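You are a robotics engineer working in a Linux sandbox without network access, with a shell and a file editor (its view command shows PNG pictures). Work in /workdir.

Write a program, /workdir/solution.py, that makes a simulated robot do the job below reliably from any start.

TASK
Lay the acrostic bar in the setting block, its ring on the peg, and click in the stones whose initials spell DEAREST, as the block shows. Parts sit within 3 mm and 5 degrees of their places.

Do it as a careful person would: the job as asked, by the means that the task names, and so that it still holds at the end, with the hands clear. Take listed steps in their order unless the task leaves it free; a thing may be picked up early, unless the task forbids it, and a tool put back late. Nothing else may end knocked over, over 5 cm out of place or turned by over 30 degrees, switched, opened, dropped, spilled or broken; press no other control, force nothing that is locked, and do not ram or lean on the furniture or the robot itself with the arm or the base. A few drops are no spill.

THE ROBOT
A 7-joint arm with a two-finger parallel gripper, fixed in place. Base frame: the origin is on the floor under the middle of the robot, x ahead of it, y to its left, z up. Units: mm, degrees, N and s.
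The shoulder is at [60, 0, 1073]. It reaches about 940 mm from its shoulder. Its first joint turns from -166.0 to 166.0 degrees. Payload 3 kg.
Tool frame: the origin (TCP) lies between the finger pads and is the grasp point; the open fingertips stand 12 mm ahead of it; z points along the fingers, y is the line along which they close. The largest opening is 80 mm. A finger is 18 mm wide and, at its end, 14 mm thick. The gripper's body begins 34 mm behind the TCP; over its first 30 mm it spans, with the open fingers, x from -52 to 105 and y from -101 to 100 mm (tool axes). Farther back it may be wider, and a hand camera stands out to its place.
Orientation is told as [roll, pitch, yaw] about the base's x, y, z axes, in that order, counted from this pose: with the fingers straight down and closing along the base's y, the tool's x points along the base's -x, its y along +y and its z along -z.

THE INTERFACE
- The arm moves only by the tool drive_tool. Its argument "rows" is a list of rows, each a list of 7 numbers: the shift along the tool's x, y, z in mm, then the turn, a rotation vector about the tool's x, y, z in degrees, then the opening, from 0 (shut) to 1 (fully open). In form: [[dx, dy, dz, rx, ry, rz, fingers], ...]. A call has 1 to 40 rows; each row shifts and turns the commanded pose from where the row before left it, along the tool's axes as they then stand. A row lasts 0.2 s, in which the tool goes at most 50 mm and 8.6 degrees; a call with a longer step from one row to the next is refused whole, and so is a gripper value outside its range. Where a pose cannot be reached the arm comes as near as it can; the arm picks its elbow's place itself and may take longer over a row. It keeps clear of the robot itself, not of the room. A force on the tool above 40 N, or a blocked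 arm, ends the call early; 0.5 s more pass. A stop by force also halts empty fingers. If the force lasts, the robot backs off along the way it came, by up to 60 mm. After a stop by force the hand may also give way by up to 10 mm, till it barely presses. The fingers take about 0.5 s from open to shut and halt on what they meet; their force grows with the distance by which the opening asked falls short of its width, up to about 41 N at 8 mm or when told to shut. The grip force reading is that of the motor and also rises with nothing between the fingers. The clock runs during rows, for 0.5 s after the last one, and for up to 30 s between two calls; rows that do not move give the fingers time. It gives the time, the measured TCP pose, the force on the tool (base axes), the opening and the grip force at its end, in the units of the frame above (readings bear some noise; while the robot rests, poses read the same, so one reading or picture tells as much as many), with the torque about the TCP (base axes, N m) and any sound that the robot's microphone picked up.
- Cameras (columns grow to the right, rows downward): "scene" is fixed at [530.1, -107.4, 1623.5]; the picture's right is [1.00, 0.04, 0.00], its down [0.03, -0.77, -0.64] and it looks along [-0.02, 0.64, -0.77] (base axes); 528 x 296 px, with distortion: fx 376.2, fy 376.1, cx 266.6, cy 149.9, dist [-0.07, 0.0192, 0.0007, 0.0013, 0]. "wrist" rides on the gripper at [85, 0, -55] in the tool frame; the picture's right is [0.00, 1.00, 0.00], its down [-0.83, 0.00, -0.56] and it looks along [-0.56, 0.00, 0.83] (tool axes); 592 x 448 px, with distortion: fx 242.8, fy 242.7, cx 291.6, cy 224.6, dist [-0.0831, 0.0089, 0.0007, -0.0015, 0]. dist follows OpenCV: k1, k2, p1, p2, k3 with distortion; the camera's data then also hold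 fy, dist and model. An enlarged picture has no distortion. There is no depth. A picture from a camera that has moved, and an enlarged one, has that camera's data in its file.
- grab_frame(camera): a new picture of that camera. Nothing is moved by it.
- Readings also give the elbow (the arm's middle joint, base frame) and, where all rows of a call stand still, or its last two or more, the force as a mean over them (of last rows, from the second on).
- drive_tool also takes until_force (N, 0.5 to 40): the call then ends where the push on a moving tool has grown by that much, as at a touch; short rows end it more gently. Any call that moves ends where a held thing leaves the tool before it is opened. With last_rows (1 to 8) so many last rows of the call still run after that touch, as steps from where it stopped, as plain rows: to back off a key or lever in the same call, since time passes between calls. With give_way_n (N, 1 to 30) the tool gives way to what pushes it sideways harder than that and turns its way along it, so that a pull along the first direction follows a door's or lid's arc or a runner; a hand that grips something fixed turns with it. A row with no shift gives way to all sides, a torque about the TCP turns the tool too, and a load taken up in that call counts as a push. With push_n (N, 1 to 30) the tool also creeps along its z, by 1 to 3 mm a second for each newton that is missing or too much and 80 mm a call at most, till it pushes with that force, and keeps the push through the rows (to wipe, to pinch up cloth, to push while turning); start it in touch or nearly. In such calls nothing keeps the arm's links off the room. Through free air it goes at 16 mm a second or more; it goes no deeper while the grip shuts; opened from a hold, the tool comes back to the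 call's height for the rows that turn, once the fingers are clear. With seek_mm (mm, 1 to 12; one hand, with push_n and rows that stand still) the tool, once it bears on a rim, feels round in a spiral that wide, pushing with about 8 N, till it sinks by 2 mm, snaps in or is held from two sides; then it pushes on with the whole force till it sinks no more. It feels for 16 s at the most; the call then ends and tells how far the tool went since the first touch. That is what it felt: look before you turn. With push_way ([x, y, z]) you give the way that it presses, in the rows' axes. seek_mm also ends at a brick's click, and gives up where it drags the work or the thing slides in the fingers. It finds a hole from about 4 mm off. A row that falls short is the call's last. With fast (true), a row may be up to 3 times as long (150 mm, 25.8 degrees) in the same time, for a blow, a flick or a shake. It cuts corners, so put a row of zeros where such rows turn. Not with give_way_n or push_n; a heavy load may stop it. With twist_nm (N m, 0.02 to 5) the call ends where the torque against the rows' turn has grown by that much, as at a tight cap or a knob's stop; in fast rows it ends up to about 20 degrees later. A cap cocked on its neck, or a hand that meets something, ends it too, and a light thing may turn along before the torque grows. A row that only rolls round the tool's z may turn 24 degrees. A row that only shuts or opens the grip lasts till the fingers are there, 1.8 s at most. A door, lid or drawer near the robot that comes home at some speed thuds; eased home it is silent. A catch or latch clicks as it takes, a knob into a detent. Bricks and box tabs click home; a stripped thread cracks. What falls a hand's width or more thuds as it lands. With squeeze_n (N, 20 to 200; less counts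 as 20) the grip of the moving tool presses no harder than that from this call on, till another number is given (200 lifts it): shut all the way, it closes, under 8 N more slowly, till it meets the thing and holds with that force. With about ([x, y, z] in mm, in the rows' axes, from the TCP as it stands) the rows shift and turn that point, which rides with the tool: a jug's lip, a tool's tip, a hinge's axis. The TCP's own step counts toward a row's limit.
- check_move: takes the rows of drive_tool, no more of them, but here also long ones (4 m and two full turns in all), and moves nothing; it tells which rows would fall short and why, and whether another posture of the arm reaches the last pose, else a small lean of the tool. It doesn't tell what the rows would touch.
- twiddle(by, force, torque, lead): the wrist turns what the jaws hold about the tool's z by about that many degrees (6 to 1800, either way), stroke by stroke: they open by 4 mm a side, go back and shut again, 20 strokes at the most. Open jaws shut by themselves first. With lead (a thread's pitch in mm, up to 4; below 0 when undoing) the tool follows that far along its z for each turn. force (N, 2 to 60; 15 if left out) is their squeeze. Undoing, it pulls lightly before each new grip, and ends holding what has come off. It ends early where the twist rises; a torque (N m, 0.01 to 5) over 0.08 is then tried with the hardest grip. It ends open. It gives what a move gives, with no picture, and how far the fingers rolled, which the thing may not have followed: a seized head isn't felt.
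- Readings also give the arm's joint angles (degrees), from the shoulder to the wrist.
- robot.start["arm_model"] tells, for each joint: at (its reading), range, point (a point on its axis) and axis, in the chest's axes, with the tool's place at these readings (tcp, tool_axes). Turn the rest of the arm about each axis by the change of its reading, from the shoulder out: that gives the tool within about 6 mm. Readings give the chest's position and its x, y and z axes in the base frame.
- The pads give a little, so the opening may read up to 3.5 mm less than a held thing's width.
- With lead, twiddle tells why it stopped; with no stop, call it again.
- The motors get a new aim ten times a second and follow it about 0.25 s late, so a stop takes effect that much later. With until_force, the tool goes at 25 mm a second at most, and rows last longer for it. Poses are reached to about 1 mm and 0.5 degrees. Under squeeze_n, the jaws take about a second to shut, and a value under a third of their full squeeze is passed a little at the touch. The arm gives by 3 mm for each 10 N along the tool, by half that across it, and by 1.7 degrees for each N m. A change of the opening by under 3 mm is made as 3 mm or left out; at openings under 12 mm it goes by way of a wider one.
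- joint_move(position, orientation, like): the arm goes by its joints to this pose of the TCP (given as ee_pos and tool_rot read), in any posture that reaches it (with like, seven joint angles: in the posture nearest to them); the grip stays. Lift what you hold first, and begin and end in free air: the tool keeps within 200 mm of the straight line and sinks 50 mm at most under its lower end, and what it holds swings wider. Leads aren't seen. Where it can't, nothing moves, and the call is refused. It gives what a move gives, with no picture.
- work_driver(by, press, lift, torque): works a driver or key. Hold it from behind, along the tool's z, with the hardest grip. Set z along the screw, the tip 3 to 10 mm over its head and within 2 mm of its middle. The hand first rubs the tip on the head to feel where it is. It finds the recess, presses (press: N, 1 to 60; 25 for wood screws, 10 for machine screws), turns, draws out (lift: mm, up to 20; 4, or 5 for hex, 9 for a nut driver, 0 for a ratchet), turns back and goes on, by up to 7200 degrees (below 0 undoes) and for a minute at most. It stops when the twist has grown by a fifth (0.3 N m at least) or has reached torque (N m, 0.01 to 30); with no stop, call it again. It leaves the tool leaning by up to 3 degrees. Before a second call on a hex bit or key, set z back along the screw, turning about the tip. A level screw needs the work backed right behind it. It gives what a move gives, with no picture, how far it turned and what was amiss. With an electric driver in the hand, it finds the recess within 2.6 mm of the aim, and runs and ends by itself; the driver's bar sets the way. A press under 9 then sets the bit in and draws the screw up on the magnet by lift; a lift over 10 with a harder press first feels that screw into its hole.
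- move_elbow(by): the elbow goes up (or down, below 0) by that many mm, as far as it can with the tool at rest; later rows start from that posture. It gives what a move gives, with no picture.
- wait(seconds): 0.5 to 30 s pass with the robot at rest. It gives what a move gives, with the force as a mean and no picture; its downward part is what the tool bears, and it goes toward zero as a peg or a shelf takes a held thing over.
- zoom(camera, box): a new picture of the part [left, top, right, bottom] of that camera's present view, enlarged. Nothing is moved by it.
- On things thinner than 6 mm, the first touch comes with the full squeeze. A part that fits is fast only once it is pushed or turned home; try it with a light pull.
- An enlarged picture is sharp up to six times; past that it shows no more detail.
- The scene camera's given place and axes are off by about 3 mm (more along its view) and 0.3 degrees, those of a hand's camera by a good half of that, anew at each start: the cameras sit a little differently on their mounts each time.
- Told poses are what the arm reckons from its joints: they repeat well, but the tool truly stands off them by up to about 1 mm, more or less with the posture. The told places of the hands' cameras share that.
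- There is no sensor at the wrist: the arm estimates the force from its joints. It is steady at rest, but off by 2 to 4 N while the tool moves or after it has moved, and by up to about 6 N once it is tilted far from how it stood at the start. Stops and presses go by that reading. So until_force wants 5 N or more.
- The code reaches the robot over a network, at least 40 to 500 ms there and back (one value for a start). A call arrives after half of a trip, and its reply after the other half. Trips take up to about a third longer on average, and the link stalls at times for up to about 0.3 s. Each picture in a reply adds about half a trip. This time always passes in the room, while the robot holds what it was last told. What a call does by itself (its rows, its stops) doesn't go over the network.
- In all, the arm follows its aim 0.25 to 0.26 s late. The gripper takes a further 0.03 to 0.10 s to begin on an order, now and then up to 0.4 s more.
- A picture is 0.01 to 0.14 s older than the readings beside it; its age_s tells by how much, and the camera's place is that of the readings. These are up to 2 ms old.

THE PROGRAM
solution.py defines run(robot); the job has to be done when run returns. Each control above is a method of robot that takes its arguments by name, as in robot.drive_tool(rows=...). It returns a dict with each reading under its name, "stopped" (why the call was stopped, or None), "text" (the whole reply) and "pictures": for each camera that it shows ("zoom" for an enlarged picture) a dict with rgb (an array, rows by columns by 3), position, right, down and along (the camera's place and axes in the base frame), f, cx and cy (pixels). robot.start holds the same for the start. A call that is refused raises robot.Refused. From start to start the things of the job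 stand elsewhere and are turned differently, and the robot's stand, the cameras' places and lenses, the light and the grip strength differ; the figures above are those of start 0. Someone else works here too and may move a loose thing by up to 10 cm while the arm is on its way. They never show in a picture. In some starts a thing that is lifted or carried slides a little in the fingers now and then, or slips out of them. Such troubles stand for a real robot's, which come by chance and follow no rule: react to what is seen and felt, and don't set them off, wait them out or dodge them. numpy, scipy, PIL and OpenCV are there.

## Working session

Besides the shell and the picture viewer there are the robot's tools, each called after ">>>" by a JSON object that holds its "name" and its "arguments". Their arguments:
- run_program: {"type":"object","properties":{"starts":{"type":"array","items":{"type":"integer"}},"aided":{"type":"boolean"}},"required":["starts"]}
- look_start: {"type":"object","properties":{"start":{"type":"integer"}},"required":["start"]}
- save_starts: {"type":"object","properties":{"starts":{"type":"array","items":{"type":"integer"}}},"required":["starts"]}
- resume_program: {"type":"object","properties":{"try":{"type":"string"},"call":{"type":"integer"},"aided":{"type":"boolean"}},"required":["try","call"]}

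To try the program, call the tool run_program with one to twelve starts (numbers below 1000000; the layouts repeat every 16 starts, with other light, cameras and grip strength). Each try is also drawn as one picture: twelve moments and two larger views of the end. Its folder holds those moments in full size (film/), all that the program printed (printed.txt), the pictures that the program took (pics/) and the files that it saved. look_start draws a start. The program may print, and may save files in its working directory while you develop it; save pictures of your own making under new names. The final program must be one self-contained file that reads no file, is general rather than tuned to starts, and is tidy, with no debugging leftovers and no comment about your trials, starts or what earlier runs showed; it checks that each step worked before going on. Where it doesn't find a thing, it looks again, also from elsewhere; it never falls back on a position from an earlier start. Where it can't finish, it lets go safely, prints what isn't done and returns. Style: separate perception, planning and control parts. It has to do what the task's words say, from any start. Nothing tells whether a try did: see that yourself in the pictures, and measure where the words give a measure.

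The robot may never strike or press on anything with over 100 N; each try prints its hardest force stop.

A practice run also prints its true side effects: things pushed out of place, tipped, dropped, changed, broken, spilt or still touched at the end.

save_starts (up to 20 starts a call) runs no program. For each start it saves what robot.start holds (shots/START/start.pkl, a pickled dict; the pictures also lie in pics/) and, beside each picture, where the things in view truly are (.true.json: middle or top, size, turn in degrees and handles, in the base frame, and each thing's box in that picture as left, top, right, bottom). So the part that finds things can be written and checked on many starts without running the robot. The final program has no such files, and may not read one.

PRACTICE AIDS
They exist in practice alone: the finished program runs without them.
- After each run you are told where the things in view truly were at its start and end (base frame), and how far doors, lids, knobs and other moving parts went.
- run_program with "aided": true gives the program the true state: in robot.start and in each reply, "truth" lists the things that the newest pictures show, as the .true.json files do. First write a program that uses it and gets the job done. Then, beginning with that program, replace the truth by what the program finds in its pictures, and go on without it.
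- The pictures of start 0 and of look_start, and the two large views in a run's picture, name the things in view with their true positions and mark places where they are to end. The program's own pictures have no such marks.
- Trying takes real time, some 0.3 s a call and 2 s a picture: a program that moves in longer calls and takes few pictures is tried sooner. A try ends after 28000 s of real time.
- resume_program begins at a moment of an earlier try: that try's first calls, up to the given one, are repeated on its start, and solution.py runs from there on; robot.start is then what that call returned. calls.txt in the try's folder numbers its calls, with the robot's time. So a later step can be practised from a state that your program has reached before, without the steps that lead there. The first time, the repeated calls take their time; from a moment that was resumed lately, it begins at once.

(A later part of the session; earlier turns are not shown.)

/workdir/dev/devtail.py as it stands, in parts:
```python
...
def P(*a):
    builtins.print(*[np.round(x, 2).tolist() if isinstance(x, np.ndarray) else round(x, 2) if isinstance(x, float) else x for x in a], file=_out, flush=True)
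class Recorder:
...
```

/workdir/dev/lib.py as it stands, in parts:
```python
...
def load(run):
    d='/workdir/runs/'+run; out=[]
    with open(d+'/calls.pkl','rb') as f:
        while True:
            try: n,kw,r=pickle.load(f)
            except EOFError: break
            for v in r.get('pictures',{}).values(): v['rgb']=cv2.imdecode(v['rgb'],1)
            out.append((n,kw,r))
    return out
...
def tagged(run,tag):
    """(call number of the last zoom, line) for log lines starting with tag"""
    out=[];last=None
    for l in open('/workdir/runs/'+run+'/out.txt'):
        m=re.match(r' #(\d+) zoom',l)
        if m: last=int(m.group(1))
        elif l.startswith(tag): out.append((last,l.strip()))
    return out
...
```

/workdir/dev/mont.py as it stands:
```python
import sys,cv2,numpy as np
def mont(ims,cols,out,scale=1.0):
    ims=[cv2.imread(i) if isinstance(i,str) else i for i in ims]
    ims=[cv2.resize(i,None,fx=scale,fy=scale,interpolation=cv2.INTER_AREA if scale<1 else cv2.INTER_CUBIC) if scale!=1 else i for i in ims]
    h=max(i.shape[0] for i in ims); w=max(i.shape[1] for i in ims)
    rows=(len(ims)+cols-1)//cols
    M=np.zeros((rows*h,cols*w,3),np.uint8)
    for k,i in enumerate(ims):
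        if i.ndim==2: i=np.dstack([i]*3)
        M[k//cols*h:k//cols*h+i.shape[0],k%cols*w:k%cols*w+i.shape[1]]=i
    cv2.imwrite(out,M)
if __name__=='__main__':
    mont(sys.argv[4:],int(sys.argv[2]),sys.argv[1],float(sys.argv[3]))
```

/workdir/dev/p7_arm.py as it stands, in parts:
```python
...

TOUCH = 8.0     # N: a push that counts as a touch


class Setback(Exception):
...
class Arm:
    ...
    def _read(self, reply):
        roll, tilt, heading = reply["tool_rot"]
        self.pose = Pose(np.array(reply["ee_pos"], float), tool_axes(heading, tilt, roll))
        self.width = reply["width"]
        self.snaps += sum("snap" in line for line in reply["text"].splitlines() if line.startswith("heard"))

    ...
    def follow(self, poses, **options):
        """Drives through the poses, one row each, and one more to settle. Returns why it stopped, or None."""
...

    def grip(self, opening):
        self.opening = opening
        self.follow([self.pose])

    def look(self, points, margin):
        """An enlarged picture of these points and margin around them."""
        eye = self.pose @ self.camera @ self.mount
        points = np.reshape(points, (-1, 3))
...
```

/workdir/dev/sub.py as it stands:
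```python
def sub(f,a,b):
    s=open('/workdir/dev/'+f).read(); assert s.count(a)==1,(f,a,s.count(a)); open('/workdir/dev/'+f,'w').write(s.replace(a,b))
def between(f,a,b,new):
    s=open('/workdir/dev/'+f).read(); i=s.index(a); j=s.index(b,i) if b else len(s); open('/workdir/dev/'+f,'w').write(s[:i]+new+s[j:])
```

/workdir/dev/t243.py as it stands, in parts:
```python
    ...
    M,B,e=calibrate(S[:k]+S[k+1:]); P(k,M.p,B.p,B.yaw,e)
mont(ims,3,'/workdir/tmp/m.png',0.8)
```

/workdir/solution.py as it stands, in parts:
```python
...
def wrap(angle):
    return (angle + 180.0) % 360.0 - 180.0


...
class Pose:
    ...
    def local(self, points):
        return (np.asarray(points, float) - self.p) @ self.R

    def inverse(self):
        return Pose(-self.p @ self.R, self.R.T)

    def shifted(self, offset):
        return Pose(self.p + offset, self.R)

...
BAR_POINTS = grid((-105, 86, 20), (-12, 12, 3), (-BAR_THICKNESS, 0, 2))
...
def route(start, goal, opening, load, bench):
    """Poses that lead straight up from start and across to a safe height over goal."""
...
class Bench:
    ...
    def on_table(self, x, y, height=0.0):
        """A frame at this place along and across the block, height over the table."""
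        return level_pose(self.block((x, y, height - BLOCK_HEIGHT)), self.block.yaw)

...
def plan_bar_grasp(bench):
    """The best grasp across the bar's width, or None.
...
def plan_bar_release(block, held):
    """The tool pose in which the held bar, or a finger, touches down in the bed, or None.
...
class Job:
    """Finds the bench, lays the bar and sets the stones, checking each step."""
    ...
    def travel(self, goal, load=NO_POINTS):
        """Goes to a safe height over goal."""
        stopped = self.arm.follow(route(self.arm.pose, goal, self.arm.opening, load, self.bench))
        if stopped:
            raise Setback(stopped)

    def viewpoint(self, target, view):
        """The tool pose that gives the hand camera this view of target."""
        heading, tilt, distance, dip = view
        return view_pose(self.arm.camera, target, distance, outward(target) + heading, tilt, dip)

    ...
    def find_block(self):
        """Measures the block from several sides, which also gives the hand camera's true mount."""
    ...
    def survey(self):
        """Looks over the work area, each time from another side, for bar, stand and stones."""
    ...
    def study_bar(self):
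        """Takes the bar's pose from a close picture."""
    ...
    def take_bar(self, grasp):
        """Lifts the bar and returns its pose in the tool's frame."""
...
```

```bash
cd /workdir/dev && python3 - <<'E'
import re,glob,collections,numpy as np
for pat in ('014','018','020','023'):
    Z=[]
    for f in sorted(glob.glob('../runs/%s*/out.txt'%pat)):
        L=open(f).read().split('\n')
        for i,l in enumerate(L):
            if l.startswith('grasp') and ', 5.0, ' in l and 'True' in l:
                j=i
                while not L[j].startswith('measure'): j+=1
                zs=float(re.search(r', ([\d.]+)\]',L[j]).group(1)); k=j+1
                while 'until_force' in L[k]: k+=1
                if k==j+1: continue
                z=float(re.search(r"\} \[[-\d.]+, [-\d.]+, ([\d.]+)\]",L[k-1]).group(1))
                Z.append((z,z-zs,'limit' in L[k]))
                if 'limit' in L[k]: print(f,Z[-1],L[j])
    Z=np.array(Z); print(pat,len(Z),np.percentile(Z[:,0],[0,10,50,90,100]),np.percentile(Z[:,1],[0,10,50,90,100]).round(2))
E
python3 - <<'E'
import pickle
with open('/workdir/runs/023_start253/calls.pkl','rb') as f:
    C=[]
    while True:
        try: C.append(pickle.load(f))
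        except EOFError: break
for i in (85,86,125): print(C[i][1],'\n',C[i][2]['text'])
E
grep -l "SETBACK.*\(left the tool\|bar slipped\)" ../runs/0[12]*/out.txt | while read f; do awk -v f=$f '/=== slot 0/{exit} /^SETBACK/{s=1} s&&/^(SETBACK|study bar|drag|bar hover)/{print f, substr($0,1,110)}' $f; done
```

```text
014 20 [778.6  778.79 779.6  780.5  780.9 ] [ 9.08  9.26  9.75 10.22 10.58]
018 35 [778.7  778.98 779.7  780.3  780.7 ] [ 8.86  9.25  9.76 10.18 10.38]
020 27 [779.1 779.3 780.2 781.1 781.8] [ 8.93  9.15  9.77 10.42 10.52]
../runs/023_start253/out.txt (779.0, 9.850000000000023, True) measure [678.95, 427.95, 769.15] 0.36 -27.31 0.8 emerald None
../runs/023_start253/out.txt (779.1, 10.019999999999982, True) measure [424.18, 419.53, 769.08] 0.19 82.61 0.8 ruby None
../runs/023_start253/out.txt (779.0, 9.850000000000023, True) measure [611.39, 397.09, 769.15] 0.2 -9.94 0.81 emerald None
../runs/023_start255/out.txt (779.6, 9.470000000000027, True) measure [285.81, 693.7, 770.13] 0.4 -17.73 0.71 diamond None
023 40 [778.8  778.9  779.55 780.41 780.8 ] [ 8.92  9.07  9.76 10.17 10.44]
{'rows': [[-0.20730154666983935, -0.03248476422788826, 2.031371103580909, 0.03486454692546655, 0.01981209623253011, 0.0598423603263534, 0.2875], [-0.2080371278246389, -0.031031788926156878, 2.031318619307399, 0.03484368014433757, 0.019853873638489134, 0.05982671804404402, 0.2875], [-0.20877264593264044, -0.029578874396179344, 2.031264833576074, 0.034822813991488955, 0.019895638872590292, 0.05981103931304675, 0.2875], [-0.2095081008719717, -0.02812602196820535, 2.031209746476179, 0.03480194846946818, 0.019937391899216263, 0.059795324142898176, 0.2875], [-0.21024349252093089, -0.026673232972825645, 2.031153358099232, 0.03478108358081383, 0.019979132682761327, 0.05977957254326292, 0.2875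], [0.0, 0.0, 0.0, 0.0, 0.0, 0.0, 0.2875]], 'until_force': 8.0} 
 t: 137.2
ee_pos: [678.3, 428.5, 779.0]
tool_rot: [0.2, 4.9, 150.2]
wrist_force: [0.7, -2.0, 0.7]
moment: [0.27, 0.0, 0.33]
width: 23.0
grasp_force: 0.0
joint angles: [36.7, 58.2, -1.6, 72.3, -4.3, 47.7, -111.6]
elbow: [311.9, 184.1, 1170.2]
joints allow a turn about the tool's z of: [250.0, -110.0]
chest position: [-0.2, -0.1, 1073.1]
chest axes: [[1.0, 0.0, 0.0], [0.0, 1.0, 0.0], [0.0, 0.0, 1.0]]
{'rows': [[0.0, 0.0, 0.0, 0.0, 0.0, 0.0, 0.0], [0.0, 0.0, 0.0, 0.0, 0.0, 0.0, 0.0]]} 
 t: 138.1
ee_pos: [677.6, 427.7, 779.1]
tool_rot: [-0.2, 4.9, 149.8]
wrist_force: [0.0, -2.5, -0.6]
mean force: [-0.57, -2.52, 3.43]
moment: [0.33, -0.06, 0.34]
width: 23.5
grasp_force: 0.1
joint angles: [36.6, 57.8, -1.6, 73.2, -4.2, 46.9, -111.2]
elbow: [311.0, 183.8, 1171.9]
joints allow a turn about the tool's z of: [250.0, -110.0]
chest position: [-0.2, -0.1, 1073.1]
chest axes: [[1.0, 0.0, 0.0], [0.0, 1.0, 0.0], [0.0, 0.0, 1.0]]
stops so far: 1, the hardest at 40 N
stopped in row 1: the force on the tool passed its limit at 40 N (the readings are from after the stop); the commanded pose is now the measured one
{'rows': [[0.0, 0.0, 0.0, 0.0, 0.0, 0.0, 0.0], [0.0, 0.0, 0.0, 0.0, 0.0, 0.0, 0.0]]} 
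 t: 204.9
ee_pos: [423.0, 419.2, 780.1]
tool_rot: [-0.3, 5.2, -140.0]
wrist_force: [-2.1, -2.1, 4.7]
mean force: [-2.64, -1.17, 2.69]
moment: [0.1, 0.06, 0.21]
width: 13.6
grasp_force: 38.4
joint angles: [31.3, 31.6, 15.0, 127.1, -25.4, 18.6, -152.4]
elbow: [248.2, 140.1, 1300.1]
joints allow a turn about the tool's z of: [330.0, -80.0]
chest position: [-0.3, -0.2, 1073.1]
chest axes: [[1.0, 0.0, 0.0001], [0.0, 1.0, 0.0001], [-0.0001, -0.0001, 1.0]]
stops so far: 2, the hardest at 40 N
stopped in row 1: the force on the tool passed its limit at 40 N (the readings are from after the stop); the commanded pose is now the measured one
../runs/011_start179/out.txt SETBACK stopped on the way: stopped in row 4: the held thing left the tool; the commanded pose is now the meas
../runs/011_start179/out.txt study bar [621.2, 468.65, 773.53] -33.6 0.33 0.76 ('acros', [621.0, 470.0, 774.0], 0, -34.0)
../runs/011_start179/out.txt bar hover [621.34, 469.09, 774.43] -33.93 0.31 0.68 36.0 [-15.0, 0.0, 8.8]
../runs/018_start221/out.txt SETBACK stopped in row 5: the held thing left the tool; the commanded pose is now the measured one 
../runs/018_start221/out.txt study bar [416.82, 585.96, 773.73] -45.73 0.15 0.74 None
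../runs/018_start221/out.txt bar hover [416.51, 585.9, 773.77] -45.98 0.14 0.6 27.0 [15.0, -0.0, 7.4]
../runs/020_start242/out.txt SETBACK the bar slipped out 
../runs/020_start242/out.txt study bar [659.88, 523.61, 781.02] -44.54 0.17 0.81 None
../runs/020_start243/out.txt SETBACK the bar does not lie in its bed 
../runs/020_start243/out.txt study bar [694.21, 557.77, 784.41] -43.49 2.28 0.75 None
../runs/020_start243/out.txt drag [642.81, 606.51, 790.2] [1.71, 3.13, -0.0] [208.51, 25.0, 0.0]
../runs/023_start249/out.txt SETBACK stopped in row 9: the held thing left the tool; the commanded pose is now the measured one 
../runs/023_start249/out.txt study bar [576.01, 522.31, 762.9] -44.75 0.18 0.81 None
../runs/023_start249/out.txt drag [525.6, 572.3, 766.03] [49.18, 36.88, 0.0] [66.25, 10.0, 0.0]
../runs/023_start249/out.txt SETBACK the bar does not lie in its bed 
../runs/023_start249/out.txt study bar [580.21, 526.93, 763.07] -46.87 0.09 0.81 None
../runs/023_start249/out.txt drag [531.68, 578.75, 766.12] [69.76, 47.72, 0.0] [160.13, 10.0, 0.0]
../runs/023_start249/out.txt SETBACK the bar does not lie in its bed 
../runs/023_start249/out.txt study bar [589.46, 531.92, 763.15] -52.13 0.37 0.75 None
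../runs/023_start249/out.txt bar hover [588.71, 532.11, 763.64] -52.29 0.31 0.78 27.0 [-35.0, 0.0, 7.4]
../runs/023_start249/out.txt SETBACK the block is out of reach 
```

```bash
cd /workdir/dev && python3 - <<'E'
from sub import *
sub('p7_arm.py','''    def grip(self, opening):
        self.opening = opening
        self.follow([self.pose])
''','''    def grip(self, opening):
        """Opens or shuts the fingers without haste; a jolt can halt them, so it may take another go."""
        self.opening = opening
        for _ in range(3):
            if not self.follow([self.pose], squeeze_n=SQUEEZE):
                break
''')
sub('p7_arm.py','''TOUCH = 8.0     # N: a push that counts as a touch
''','''TOUCH = 8.0     # N: a push that counts as a touch
SQUEEZE = 50.0  # N: the grip's limit
''')
E
cat > tail_drop1.py <<'E'

def bar_truth(job):
    job.robot.grab_frame(camera='wrist')
    t=[t for t in _rec.truth if t['name']=='acrostic bar']
    if not t:
        job.robot.grab_frame(camera='scene'); t=[t for t in _rec.truth if t['name']=='acrostic bar']
    return t[0] if t else None
def drop(job, y):
    b=job.bench; arm=job.arm
    job.study_bar(); g=plan_bar_grasp(b)
    if g is None: return False
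    held=job.take_bar(g); b.bar=None
    home=job.bar0@held.inverse(); goal=plan_bar_release(b.block,held)
    job.travel(home,held(BAR_POINTS))
    poses=route(arm.pose,goal,0.0,held(BAR_POINTS),b)
    ys=[b.block.local(p(held.p))[1] for p in poses]
    k=int(np.searchsorted(ys,y)); k=min(max(k,1),len(poses)-1)
    f=(y-ys[k-1])/(ys[k]-ys[k-1]+1e-6); off=(poses[k].p-poses[k-1].p)*(f-1)
    poses=[p.shifted(off) for p in poses]
    steps=[a.inverse()@c for a,c in zip([arm.pose]+poses,poses)]
    rows=[[*s.p.tolist(),*Rotation.from_matrix(s.R).as_rotvec(degrees=True).tolist(),0.0 if i<k else 0.36] for i,s in enumerate(steps)]
    arm._read(job.robot.drive_tool(rows=rows)); arm.opening=80.0
    job.travel(job.viewpoint(b.on_table(0,-15).p,(170,25,200,0)))
    arm.look(b.on_table(0,-15).p,110.0)
    t=bar_truth(job)
    P('DROPPED',y,'rest y',b.block.local(b.rest.p)[:2],t and (np.round(b.block.local(t['centre'])).tolist(),t['tilt'],round(wrap(t['yaw']-b.block.yaw))))
    return True
def run(robot):
    robot=Recorder(robot); job=Job(robot); job.find_block(); job.survey(); job.study_bar(); job.bar0=job.bench.bar
    rng=np.random.default_rng(int(abs(job.bench.block.p[0])*1000)%100000)
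    y0=job.bench.block.local(job.bar0.p)[1]
    ys=[rng.uniform(-5,25),rng.uniform(y0+8,-5)]
    for y in ys:
        try:
            if not drop(job,y): break
            job.bench.bar=None; job.survey(); job.study_bar()
            if plan_bar_grasp(job.bench) is None: P('NO GRASP'); break
        except Exception as e: P('ERR',traceback.format_exc()); break
E
cat p[0-8]*.py devtail.py tail_drop1.py > ../solution.py
```

```text
(no output)
```

>>> {"name": "run_program", "arguments": {"starts": [0,1,4,5,6,9,10,14], "aided": true}}

```text
start 0: the program ran to its end; ended at 179 s after 99 calls; force stops 0; side effects: none; picture: runs/024_start0/film.png
truly, at the start (base frame, mm): acrostic bar middle [558.0, 490.0, 774.0], turned -44.0 degrees; sapphire stone middle [367.0, 632.0, 769.0], turned 108.0 degrees; emerald stone middle [483.0, 613.0, 769.0], turned 119.0 degrees; ruby stone middle [695.0, 380.0, 769.0], turned 138.0 degrees; topaz stone middle [406.0, 702.0, 769.0], turned 84.0 degrees; diamond stone middle [720.0, 296.0, 769.0], turned 155.0 degrees; emerald stone middle [759.0, 426.0, 769.0], turned 170.0 degrees; amethyst stone middle [782.0, 345.0, 769.0], turned 49.0 degrees
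truly, at the end (base frame, mm): acrostic bar middle [578.0, 509.0, 763.0], turned -44.0 degrees; sapphire stone middle [367.0, 632.0, 769.0], turned 108.0 degrees; emerald stone middle [483.0, 613.0, 769.0], turned 119.0 degrees; ruby stone middle [695.0, 380.0, 769.0], turned 138.0 degrees; topaz stone middle [406.0, 702.0, 769.0], turned 84.0 degrees; diamond stone middle [720.0, 296.0, 769.0], turned 155.0 degrees; emerald stone middle [759.0, 426.0, 769.0], turned 170.0 degrees; amethyst stone middle [782.0, 345.0, 769.0], turned 49.0 degrees; bar rest middle [565.0, 483.0, 765.0], turned -44.0 degrees; stone stand middle [518.0, 448.0, 765.0], turned -45.0 degrees; coral stone middle [573.0, 400.0, 774.0], turned -45.0 degrees; setting block middle [619.0, 548.0, 773.0], turned -45.0 degrees; jet stone middle [445.0, 528.0, 774.0], turned -45.0 degrees; ochre-inked charm middle [717.0, 642.0, 764.0], turned -7.0 degrees; navy backing disc middle [815.0, 546.0, 760.0], turned -45.0 degrees; ink-stained scrap paper middle [804.0, 614.0, 760.0], its own corners [[694.0, 621.0, 760.0], [811.0, 503.0, 763.0], [915.0, 606.0, 760.0], [798.0, 724.0, 763.0]], 100% lying open
truly, parts that move: punch drawer slides from 0 (shut) to 135 (open) mm: 0 at the start, 0 to 0 on the way, 0 at the end; punch lever turns from -18 (shut) to 8 (open) degrees: -18 at the start, -18 to -18 on the way, -18 at the end; punch ram slides from -18 (shut) to 8 (open) mm: -17.6 at the start, -17.6 to -17.6 on the way, -17.6 at the end

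start 1: the program ran to its end; ended at 163 s after 99 calls; force stops 0; side effects: none; picture: runs/024_start1/film.png
truly, at the start (base frame, mm): acrostic bar middle [555.0, 511.0, 774.0], turned -46.0 degrees; sapphire stone middle [471.0, 443.0, 769.0], turned 79.0 degrees; emerald stone middle [673.0, 413.0, 769.0], turned 2.0 degrees; ruby stone middle [485.0, 709.0, 769.0], turned -152.0 degrees; topaz stone middle [756.0, 421.0, 769.0], turned -109.0 degrees; diamond stone middle [678.0, 278.0, 769.0], turned -109.0 degrees; emerald stone middle [698.0, 336.0, 769.0], turned -106.0 degrees; amethyst stone middle [552.0, 347.0, 769.0], turned -12.0 degrees; coral stone middle [573.0, 400.0, 774.0], turned -45.0 degrees; stone stand middle [518.0, 448.0, 765.0], turned -45.0 degrees; jet stone middle [445.0, 528.0, 774.0], turned -45.0 degrees; bar rest middle [562.0, 504.0, 765.0], turned -46.0 degrees
truly, at the end (base frame, mm): acrostic bar middle [575.0, 529.0, 771.0], turned -45.0 degrees; sapphire stone middle [471.0, 443.0, 769.0], turned 79.0 degrees; emerald stone middle [673.0, 413.0, 769.0], turned 2.0 degrees; ruby stone middle [485.0, 709.0, 769.0], turned -152.0 degrees; topaz stone middle [756.0, 421.0, 769.0], turned -109.0 degrees; emerald stone middle [698.0, 336.0, 769.0], turned -106.0 degrees; amethyst stone middle [552.0, 347.0, 769.0], turned -12.0 degrees; bar rest middle [551.0, 490.0, 765.0], turned -32.0 degrees; stone stand middle [518.0, 448.0, 765.0], turned -45.0 degrees; setting block middle [619.0, 548.0, 773.0], turned -45.0 degrees; coral stone middle [573.0, 400.0, 774.0], turned -45.0 degrees; jet stone middle [445.0, 528.0, 774.0], turned -45.0 degrees; ochre-inked charm middle [717.0, 642.0,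 764.0], turned -6.0 degrees; navy backing disc middle [815.0, 546.0, 760.0], turned -45.0 degrees; ink-stained scrap paper middle [804.0, 614.0, 760.0], its own corners [[694.0, 621.0, 760.0], [811.0, 504.0, 763.0], [915.0, 606.0, 760.0], [798.0, 724.0, 763.0]], 100% lying open; finished flower charm middle [722.0, 753.0, 764.0], turned -16.0 degrees
truly, parts that move: punch drawer slides from 0 (shut) to 135 (open) mm: 0 at the start, 0 to 0 on the way, 0 at the end; punch lever turns from -18 (shut) to 8 (open) degrees: -18 at the start, -18 to -18 on the way, -18 at the end; punch ram slides from -18 (shut) to 8 (open) mm: -17.6 at the start, -17.6 to -17.6 on the way, -17.6 at the end

start 4: the program ran to its end; ended at 104 s after 67 calls; force stops 0; side effects: none; picture: runs/024_start4/film.png
truly, at the start (base frame, mm): acrostic bar middle [377.0, 536.0, 774.0], turned -44.0 degrees; sapphire stone middle [281.0, 647.0, 769.0], turned 17.0 degrees; emerald stone middle [475.0, 424.0, 769.0], turned -69.0 degrees; ruby stone middle [521.0, 412.0, 769.0], turned 52.0 degrees; topaz stone middle [495.0, 298.0, 769.0], turned 20.0 degrees; diamond stone middle [240.0, 691.0, 769.0], turned 71.0 degrees; emerald stone middle [581.0, 355.0, 769.0], turned 73.0 degrees; amethyst stone middle [534.0, 333.0, 769.0], turned -168.0 degrees; coral stone middle [431.0, 400.0, 774.0], turned -45.0 degrees
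truly, at the end (base frame, mm): 
truly, parts that move: punch drawer slides from 0 (shut) to 135 (open) mm: 0 at the start, 0 to 0 on the way, 0 at the end; punch lever turns from -18 (shut) to 8 (open) degrees: -18 at the start, -18 to -18 on the way, -18 at the end

start 5: the program ran to its end; ended at 139 s after 99 calls; force stops 0; side effects: none; picture: runs/024_start5/film.png
truly, at the start (base frame, mm): acrostic bar middle [540.0, 388.0, 774.0], turned -44.0 degrees; sapphire stone middle [453.0, 496.0, 769.0], turned -42.0 degrees; emerald stone middle [711.0, 324.0, 769.0], turned -110.0 degrees; ruby stone middle [728.0, 250.0, 769.0], turned 146.0 degrees; topaz stone middle [389.0, 561.0, 769.0], turned 6.0 degrees; diamond stone middle [303.0, 544.0, 769.0], turned -79.0 degrees; emerald stone middle [683.0, 169.0, 769.0], turned -6.0 degrees; amethyst stone middle [614.0, 274.0, 769.0], turned 37.0 degrees; jet stone middle [410.0, 422.0, 774.0], turned -45.0 degrees; stone stand middle [483.0, 342.0, 765.0], turned -45.0 degrees; coral stone middle [537.0, 294.0, 774.0], turned -45.0 degrees; bar rest middle [547.0, 381.0, 765.0], turned -44.0 degrees; setting block middle [583.0, 442.0, 773.0], turned -45.0 degrees
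truly, at the end (base frame, mm): 
truly, parts that move: punch drawer slides from 0 (shut) to 135 (open) mm: 0 at the start, 0 to 0 on the way, 0 at the end; punch lever turns from -18 (shut) to 8 (open) degrees: -18 at the start, -18 to -18 on the way, -18 at the end; punch ram slides from -18 (shut) to 8 (open) mm: -17.6 at the start, -17.6 to -17.6 on the way, -17.6 at the end

start 6: the program ran to its end; ended at 161 s after 99 calls; force stops 0; side effects: none; picture: runs/024_start6/film.png
truly, at the start (base frame, mm): acrostic bar middle [603.0, 434.0, 774.0], turned -43.0 degrees; sapphire stone middle [562.0, 570.0, 769.0], turned 104.0 degrees; emerald stone middle [606.0, 321.0, 768.0], turned 7.0 degrees; ruby stone middle [526.0, 533.0, 769.0], turned -48.0 degrees; topaz stone middle [561.0, 655.0, 769.0], turned -166.0 degrees; diamond stone middle [834.0, 314.0, 769.0], turned 129.0 degrees; emerald stone middle [706.0, 360.0, 769.0], turned -103.0 degrees; amethyst stone middle [749.0, 230.0, 769.0], turned 20.0 degrees; jet stone middle [516.0, 457.0, 774.0], turned -45.0 degrees; stone stand middle [589.0, 377.0, 765.0], turned -45.0 degrees; coral stone middle [643.0, 330.0, 774.0], turned -45.0 degrees; bar rest middle [610.0, 428.0, 765.0], turned -43.0 degrees
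truly, at the end (base frame, mm): 
truly, parts that move: punch drawer slides from 0 (shut) to 135 (open) mm: 0 at the start, 0 to 0 on the way, 0 at the end; punch lever turns from -18 (shut) to 8 (open) degrees: -18 at the start, -18 to -18 on the way, -18 at the end

start 9: the program ran to its end; ended at 157 s after 99 calls; force stops 0; side effects: none; picture: runs/024_start9/film.png
truly, at the start (base frame, mm): acrostic bar middle [550.0, 505.0, 774.0], turned -37.0 degrees; sapphire stone middle [462.0, 593.0, 769.0], turned 160.0 degrees; emerald stone middle [391.0, 651.0, 769.0], turned 57.0 degrees; ruby stone middle [570.0, 346.0, 769.0], turned -133.0 degrees; topaz stone middle [730.0, 436.0, 769.0], turned 81.0 degrees; diamond stone middle [762.0, 412.0, 769.0], turned 177.0 degrees; emerald stone middle [705.0, 284.0, 769.0], turned 149.0 degrees; amethyst stone middle [669.0, 368.0, 769.0], turned -120.0 degrees; jet stone middle [445.0, 528.0, 774.0], turned -45.0 degrees; stone stand middle [518.0, 448.0, 765.0], turned -45.0 degrees; coral stone middle [573.0, 400.0, 774.0], turned -45.0 degrees; bar rest middle [558.0, 500.0, 765.0], turned -37.0 degrees
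truly, at the end (base frame, mm): acrostic bar middle [572.0, 519.0, 763.0], turned -44.0 degrees; sapphire stone middle [462.0, 593.0, 769.0], turned 160.0 degrees; emerald stone middle [391.0, 651.0, 769.0], turned 57.0 degrees; ruby stone middle [570.0, 346.0, 769.0], turned -133.0 degrees; topaz stone middle [730.0, 436.0, 769.0], turned 81.0 degrees; diamond stone middle [762.0, 412.0, 769.0], turned 177.0 degrees; emerald stone middle [705.0, 284.0, 769.0], turned 149.0 degrees; amethyst stone middle [669.0, 368.0, 769.0], turned -120.0 degrees; bar rest middle [552.0, 494.0, 765.0], turned -45.0 degrees; stone stand middle [518.0, 448.0, 765.0], turned -45.0 degrees; coral stone middle [573.0, 400.0, 774.0], turned -45.0 degrees; setting block middle [619.0, 548.0, 773.0], turned -45.0 degrees; jet stone middle [445.0, 528.0, 774.0], turned -45.0 degrees; ochre-inked charm middle [717.0, 642.0, 764.0], turned -7.0 degrees; navy backing disc middle [815.0, 546.0, 760.0], turned -45.0 degrees; ink-stained scrap paper middle [804.0, 614.0, 760.0], its own corners [[694.0, 621.0, 760.0], [811.0, 503.0, 763.0], [915.0, 606.0, 760.0], [798.0, 724.0, 763.0]], 100% lying open
truly, parts that move: punch drawer slides from 0 (shut) to 135 (open) mm: 0 at the start, 0 to 0 on the way, 0 at the end; punch lever turns from -18 (shut) to 8 (open) degrees: -18 at the start, -18 to -18 on the way, -18 at the end

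start 10: the program ran to its end; ended at 169 s after 99 calls; force stops 0; side effects: none; picture: runs/024_start10/film.png
truly, at the start (base frame, mm): acrostic bar middle [524.0, 381.0, 774.0], turned -46.0 degrees; sapphire stone middle [673.0, 239.0, 769.0], turned 25.0 degrees; emerald stone middle [577.0, 235.0, 769.0], turned 154.0 degrees; ruby stone middle [390.0, 556.0, 769.0], turned 61.0 degrees; topaz stone middle [419.0, 615.0, 769.0], turned -144.0 degrees; diamond stone middle [390.0, 372.0, 769.0], turned -164.0 degrees; emerald stone middle [623.0, 263.0, 769.0], turned 23.0 degrees; amethyst stone middle [541.0, 219.0, 769.0], turned -140.0 degrees; coral stone middle [502.0, 330.0, 774.0], turned -45.0 degrees; stone stand middle [447.0, 377.0, 765.0], turned -45.0 degrees; bar rest middle [531.0, 374.0, 765.0], turned -46.0 degrees; jet stone middle [375.0, 457.0, 774.0], turned -45.0 degrees; setting block middle [548.0, 478.0, 773.0], turned -45.0 degrees
truly, at the end (base frame, mm): acrostic bar middle [540.0, 409.0, 763.0], turned -46.0 degrees; sapphire stone middle [673.0, 239.0, 769.0], turned 25.0 degrees; emerald stone middle [577.0, 235.0, 769.0], turned 154.0 degrees; ruby stone middle [390.0, 556.0, 769.0], turned 61.0 degrees; topaz stone middle [419.0, 615.0, 769.0], turned -144.0 degrees; diamond stone middle [390.0, 372.0, 769.0], turned -164.0 degrees; emerald stone middle [623.0, 263.0, 769.0], turned 23.0 degrees; amethyst stone middle [541.0, 219.0, 769.0], turned -140.0 degrees; bar rest middle [521.0, 367.0, 765.0], turned -55.0 degrees; coral stone middle [502.0, 330.0, 774.0], turned -45.0 degrees; stone stand middle [447.0, 377.0, 765.0], turned -45.0 degrees; setting block middle [548.0, 478.0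, 773.0], turned -45.0 degrees; jet stone middle [375.0, 457.0, 774.0], turned -45.0 degrees; ochre-inked charm middle [646.0, 571.0, 764.0], turned -6.0 degrees; navy backing disc middle [744.0, 475.0, 760.0], turned -45.0 degrees; ink-stained scrap paper middle [734.0, 543.0, 760.0], its own corners [[623.0, 551.0, 760.0], [740.0, 433.0, 763.0], [844.0, 536.0, 760.0], [727.0, 653.0, 763.0]], 100% lying open
truly, parts that move: punch drawer slides from 0 (shut) to 135 (open) mm: 0 at the start, 0 to 0 on the way, 0 at the end; punch lever turns from -18 (shut) to 8 (open) degrees: -18 at the start, -18 to -18 on the way, -18 at the end

start 14: the program ran to its end; ended at 177 s after 99 calls; force stops 0; side effects: none; picture: runs/024_start14/film.png
truly, at the start (base frame, mm): acrostic bar middle [482.0, 505.0, 774.0], turned -46.0 degrees; sapphire stone middle [603.0, 285.0, 769.0], turned 142.0 degrees; emerald stone middle [402.0, 428.0, 769.0], turned 141.0 degrees; ruby stone middle [676.0, 393.0, 769.0], turned 62.0 degrees; topaz stone middle [708.0, 315.0, 769.0], turned 68.0 degrees; diamond stone middle [702.0, 421.0, 769.0], turned 60.0 degrees; emerald stone middle [377.0, 607.0, 769.0], turned 135.0 degrees; amethyst stone middle [641.0, 328.0, 769.0], turned 18.0 degrees
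truly, at the end (base frame, mm): acrostic bar middle [492.0, 511.0, 763.0], turned -42.0 degrees; sapphire stone middle [603.0, 285.0, 769.0], turned 142.0 degrees; emerald stone middle [402.0, 428.0, 769.0], turned 141.0 degrees; ruby stone middle [676.0, 393.0, 769.0], turned 62.0 degrees; topaz stone middle [708.0, 315.0, 769.0], turned 68.0 degrees; diamond stone middle [702.0, 421.0, 769.0], turned 60.0 degrees; emerald stone middle [377.0, 607.0, 769.0], turned 135.0 degrees; amethyst stone middle [641.0, 328.0, 769.0], turned 18.0 degrees; bar rest middle [477.0, 472.0, 765.0], turned -50.0 degrees; stone stand middle [447.0, 448.0, 765.0], turned -45.0 degrees; coral stone middle [502.0, 400.0, 774.0], turned -45.0 degrees; setting block middle [548.0, 548.0, 773.0], turned -45.0 degrees; jet stone middle [374.0, 528.0, 774.0], turned -45.0 degrees; ochre-inked charm middle [646.0, 642.0, 764.0], turned -6.0 degrees; navy backing disc middle [744.0, 546.0, 760.0], turned -45.0 degrees; ink-stained scrap paper middle [733.0, 614.0, 760.0], its own corners [[623.0, 621.0, 760.0], [740.0, 504.0, 763.0], [844.0, 606.0, 760.0], [727.0, 724.0, 763.0]], 100% lying open
truly, parts that move: punch drawer slides from 0 (shut) to 135 (open) mm: 0 at the start, 0 to 0 on the way, 0 at the end; punch lever turns from -18 (shut) to 8 (open) degrees: -18 at the start, -18 to -18 on the way, -18 at the end; punch ram slides from -18 (shut) to 8 (open) mm: -17.6 at the start, -17.6 to -17.6 on the way, -17.6 at the end
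```

```bash
cd /workdir/dev && for f in ../runs/024*/out.txt; do echo == $f; grep -E '^(DROPPED|study bar|NO GRASP|ERR|bar hover|[A-Za-z]*(Error|Setback))' $f | cut -c1-170; done; grep -h "squeeze" ../runs/024_start0/out.txt | head -3 | cut -c1-200; grep -B1 "squeeze" ../runs/024_start0/out.txt | head -2 | cut -c1-200; cat > b15.py <<'E'
from lib import *
ims=[]
for f in sorted(glob.glob(sys.argv[1])):
    run=f.split('/')[-2]; C=load(run)
    for n,l in tagged(run,'DROPPED'):
        im=C[n][2]['pictures']['zoom']['rgb'][...,::-1].copy(); cv2.putText(im,run+' '+l.split(']',1)[1],(5,20),0,0.6,(255,255,255),2); ims.append(im[:400])
mont(ims,4,'/workdir/tmp/m.png',0.75)
E
python3 b15.py '../runs/024*/out.txt'
```

```text
== ../runs/024_start0/out.txt
study bar [558.89, 489.23, 773.98] -43.93 1.01 0.73 ('acros', [558.0, 490.0, 774.0], 0, -44.0)
study bar [558.97, 489.44, 773.98] -43.91 1.19 0.77 ('acros', [558.0, 490.0, 774.0], 0, -44.0)
bar hover [558.67, 489.33, 774.43] -44.06 1.19 0.71 36.0 [-15.0, 0.0, 7.4]
DROPPED 10.75 rest y [6.93, -64.0] ([-3.0, -2.0, 2.0], 0, 0)
study bar [601.9, 533.38, 781.08] -44.7 0.37 0.8 ('acros', [602.0, 534.0, 781.0], 0, -45.0)
study bar [602.11, 533.36, 781.16] -44.64 0.37 0.8 ('acros', [602.0, 534.0, 781.0], 0, -45.0)
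bar hover [601.76, 533.35, 781.29] -44.82 0.37 0.74 36.0 [-15.0, 0.0, 8.8]
DROPPED -24.88 rest y [6.93, -64.0] ([-3.0, -37.0, -16.0], 0, 1)
study bar [577.93, 508.67, 763.07] -43.86 0.18 0.82 ('acros', [578.0, 509.0, 763.0], 0, -44.0)
NO GRASP
== ../runs/024_start1/out.txt
study bar [554.67, 510.73, 774.04] -45.66 0.14 0.74 ('acros', [555.0, 511.0, 774.0], 0, -46.0)
study bar [555.28, 510.8, 773.62] -45.53 0.21 0.76 ('acros', [555.0, 511.0, 774.0], 0, -46.0)
bar hover [554.69, 510.76, 774.2] -45.84 0.21 0.67 33.0 [-15.0, 0.0, 7.4]
DROPPED 9.46 rest y [-10.47, -52.39] ([-10.0, 0.0, 2.0], 0, 0)
study bar [598.97, 541.2, 781.0] -44.91 0.24 0.85 ('acros', [599.0, 541.0, 781.0], 0, -45.0)
study bar [599.14, 541.21, 781.02] -44.9 0.24 0.82 ('acros', [599.0, 541.0, 781.0], 0, -45.0)
bar hover [598.71, 541.68, 781.28] -44.93 0.27 0.73 36.0 [-15.0, 0.0, 8.8]
DROPPED -36.09 rest y [-10.47, -52.39] ([-18.0, -25.0, -8.0], 128, 0)
study bar [590.51, 525.29, 787.34] -45.76 9.09 0.4 ('acros', [575.0, 529.0, 771.0], 128, -45.0)
== ../runs/024_start10/out.txt
study bar [524.3, 380.06, 775.14] -45.9 0.52 0.81 ('acros', [524.0, 381.0, 774.0], 0, -46.0)
study bar [524.44, 380.13, 775.07] -45.68 0.35 0.78 ('acros', [524.0, 381.0, 774.0], 0, -46.0)
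bar hover [524.18, 380.49, 775.15] -45.94 0.35 0.73 36.0 [-15.0, 0.0, 7.4]
DROPPED 4.26 rest y [60.33, -65.6] ([17.0, -5.0, 1.0], 0, 0)
study bar [542.9, 446.14, 782.12] -45.06 0.42 0.81 ('acros', [543.0, 447.0, 781.0], 0, -45.0)
study bar [542.92, 446.09, 782.15] -45.05 0.6 0.8 ('acros', [543.0, 447.0, 781.0], 0, -45.0)
bar hover [542.62, 446.83, 782.12] -45.15 0.6 0.62 36.0 [-15.0, 0.0, 7.4]
DROPPED -41.6 rest y [60.33, -65.6] ([42.0, -34.0, -17.0], 0, -1)
study bar [540.11, 408.24, 764.18] -46.22 0.93 0.79 ('acros', [540.0, 409.0, 763.0], 0, -46.0)
NO GRASP
== ../runs/024_start14/out.txt
study bar [482.55, 505.07, 773.8] -45.68 0.84 0.75 ('acros', [482.0, 505.0, 774.0], 0, -46.0)
study bar [482.72, 504.92, 773.91] -45.71 0.69 0.78 ('acros', [482.0, 505.0, 774.0], 0, -46.0)
bar hover [482.11, 504.94, 774.56] -46.07 0.69 0.69 36.0 [-15.0, 0.0, 7.4]
DROPPED 16.58 rest y [-8.18, -57.35] ([-8.0, 5.0, 4.0], 11, 1)
study bar [533.97, 542.29, 783.61] -44.51 10.24 0.74 ('acros', [533.0, 543.0, 783.0], 11, -44.0)
study bar [534.17, 542.24, 783.47] -44.38 10.24 0.75 ('acros', [533.0, 543.0, 783.0], 11, -44.0)
bar hover [533.9, 542.29, 784.1] -44.47 10.24 0.68 33.0 [-15.0, 0.0, 8.8]
DROPPED -28.47 rest y [-8.18, -57.35] ([-15.0, -46.0, -16.0], 0, 3)
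study bar [492.81, 510.65, 763.07] -42.04 0.8 0.75 ('acros', [492.0, 511.0, 763.0], 0, -42.0)
NO GRASP
== ../runs/024_start4/out.txt
study bar [377.62, 535.71, 774.16] -43.99 0.36 0.75 ('acros', [377.0, 536.0, 774.0], 0, -44.0)
study bar [377.66, 535.9, 773.99] -44.02 0.81 0.75 ('acros', [377.0, 536.0, 774.0], 0, -44.0)
bar hover [377.76, 536.1, 773.81] -44.3 0.79 0.57 36.0 [15.0, -0.0, 7.4]
DROPPED 6.85 rest y [-53.55, -59.77] ([-62.0, -60.0, 27.0], 0, 1)
study bar [400.62, 527.09, 764.23] -44.49 1.49 0.48 ('acros', [378.0, 536.0, 806.0], 0, -44.0)
NO GRASP
== ../runs/024_start5/out.txt
study bar [539.99, 387.59, 774.57] -43.92 0.61 0.8 ('acros', [540.0, 388.0, 774.0], 0, -44.0)
study bar [540.19, 387.95, 774.57] -43.87 0.47 0.81 ('acros', [540.0, 388.0, 774.0], 0, -44.0)
bar hover [539.8, 387.9, 774.74] -44.13 0.48 0.72 30.0 [-15.0, 0.0, 7.4]
DROPPED 14.66 rest y [16.51, -49.23] ([1.0, 0.0, 2.0], 0, 0)
study bar [570.79, 426.95, 781.79] -44.95 0.3 0.84 ('acros', [571.0, 427.0, 781.0], 0, -45.0)
study bar [570.77, 426.95, 781.75] -44.88 0.39 0.83 ('acros', [571.0, 427.0, 781.0], 0, -45.0)
bar hover [570.67, 427.22, 781.77] -44.94 0.39 0.75 36.0 [-15.0, 0.0, 7.4]
DROPPED -12.47 rest y [16.51, -49.23] ([9.0, -49.0, 27.0], 0, 1)
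study bar [546.01, 397.91, 762.95] -43.51 0.2 0.56 ('acros', [541.0, 387.0, 806.0], 0, -44.0)
NO GRASP
== ../runs/024_start6/out.txt
study bar [602.94, 434.25, 773.46] -43.39 0.21 0.79 ('acros', [603.0, 434.0, 774.0], 0, -43.0)
study bar [602.98, 433.93, 773.53] -43.37 0.23 0.77 ('acros', [603.0, 434.0, 774.0], 0, -43.0)
bar hover [602.9, 434.03, 773.89] -43.54 0.19 0.76 36.0 [-15.0, 0.0, 7.4]
DROPPED -1.94 rest y [-22.55, -71.81] ([-17.0, -13.0, 3.0], 0, 0)
study bar [655.21, 465.54, 780.69] -44.63 0.25 0.79 ('acros', [655.0, 466.0, 781.0], 0, -45.0)
study bar [655.1, 465.33, 780.59] -44.66 0.13 0.77 ('acros', [655.0, 466.0, 781.0], 0, -45.0)
bar hover [655.34, 465.54, 780.86] -44.67 0.13 0.76 36.0 [-15.0, 0.0, 8.8]
DROPPED -10.01 rest y [-22.55, -71.81] ([-33.0, -72.0, 28.0], 0, 1)
study bar [643.05, 428.66, 764.05] 137.68 1.02 0.52 ('acros', [602.0, 435.0, 806.0], 0, -44.0)
NO GRASP
== ../runs/024_start9/out.txt
study bar [550.23, 504.8, 773.92] -36.53 0.07 0.79 ('acros', [550.0, 505.0, 774.0], 0, -37.0)
study bar [550.2, 504.69, 773.69] -36.39 0.22 0.78 ('acros', [550.0, 505.0, 774.0], 0, -37.0)
bar hover [550.11, 504.5, 773.87] -36.67 0.22 0.78 36.0 [-15.0, 0.0, 7.4]
DROPPED 13.15 rest y [-9.94, -57.85] ([-9.0, 4.0, 4.0], 10, 1)
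study bar [602.46, 542.1, 783.02] -44.21 9.61 0.72 ('acros', [602.0, 542.0, 783.0], 10, -44.0)
study bar [602.21, 542.14, 783.09] -44.3 9.74 0.75 ('acros', [602.0, 542.0, 783.0], 10, -44.0)
bar hover [602.21, 541.58, 783.52] -44.4 9.74 0.76 36.0 [-15.0, 0.0, 8.8]
DROPPED -14.44 rest y [-9.94, -57.85] ([-14.0, -34.0, -16.0], 0, 1)
study bar [572.37, 518.9, 762.71] -43.71 0.25 0.82 ('acros', [572.0, 519.0, 763.0], 0, -44.0)
NO GRASP
 #39 2 {'squeeze_n': 50.0} [554.0, 494.6, 785.6] [-0.7, 0.2, -43.9] w 23.2 41.0 F [-1.1, 0.5, 0.1] t 65.0 
 #73 2 {'squeeze_n': 50.0} [597.6, 537.7, 793.1] [-0.5, 0.3, -45.0] w 23.2 41.2 F [-1.6, -0.1, 1.5] t 128.7 
 #38 4 {'until_force': 8.0} [553.9, 494.7, 785.3] [-1.1, -0.2, -43.9] w 36.3 0.0 F [-2.4, 0.2, 0.3] t 63.3 
 #39 2 {'squeeze_n': 50.0} [554.0, 494.6, 785.6] [-0.7, 0.2, -43.9] w 23.2 41.0 F [-1.1, 0.5, 0.1] t 65.0 
```

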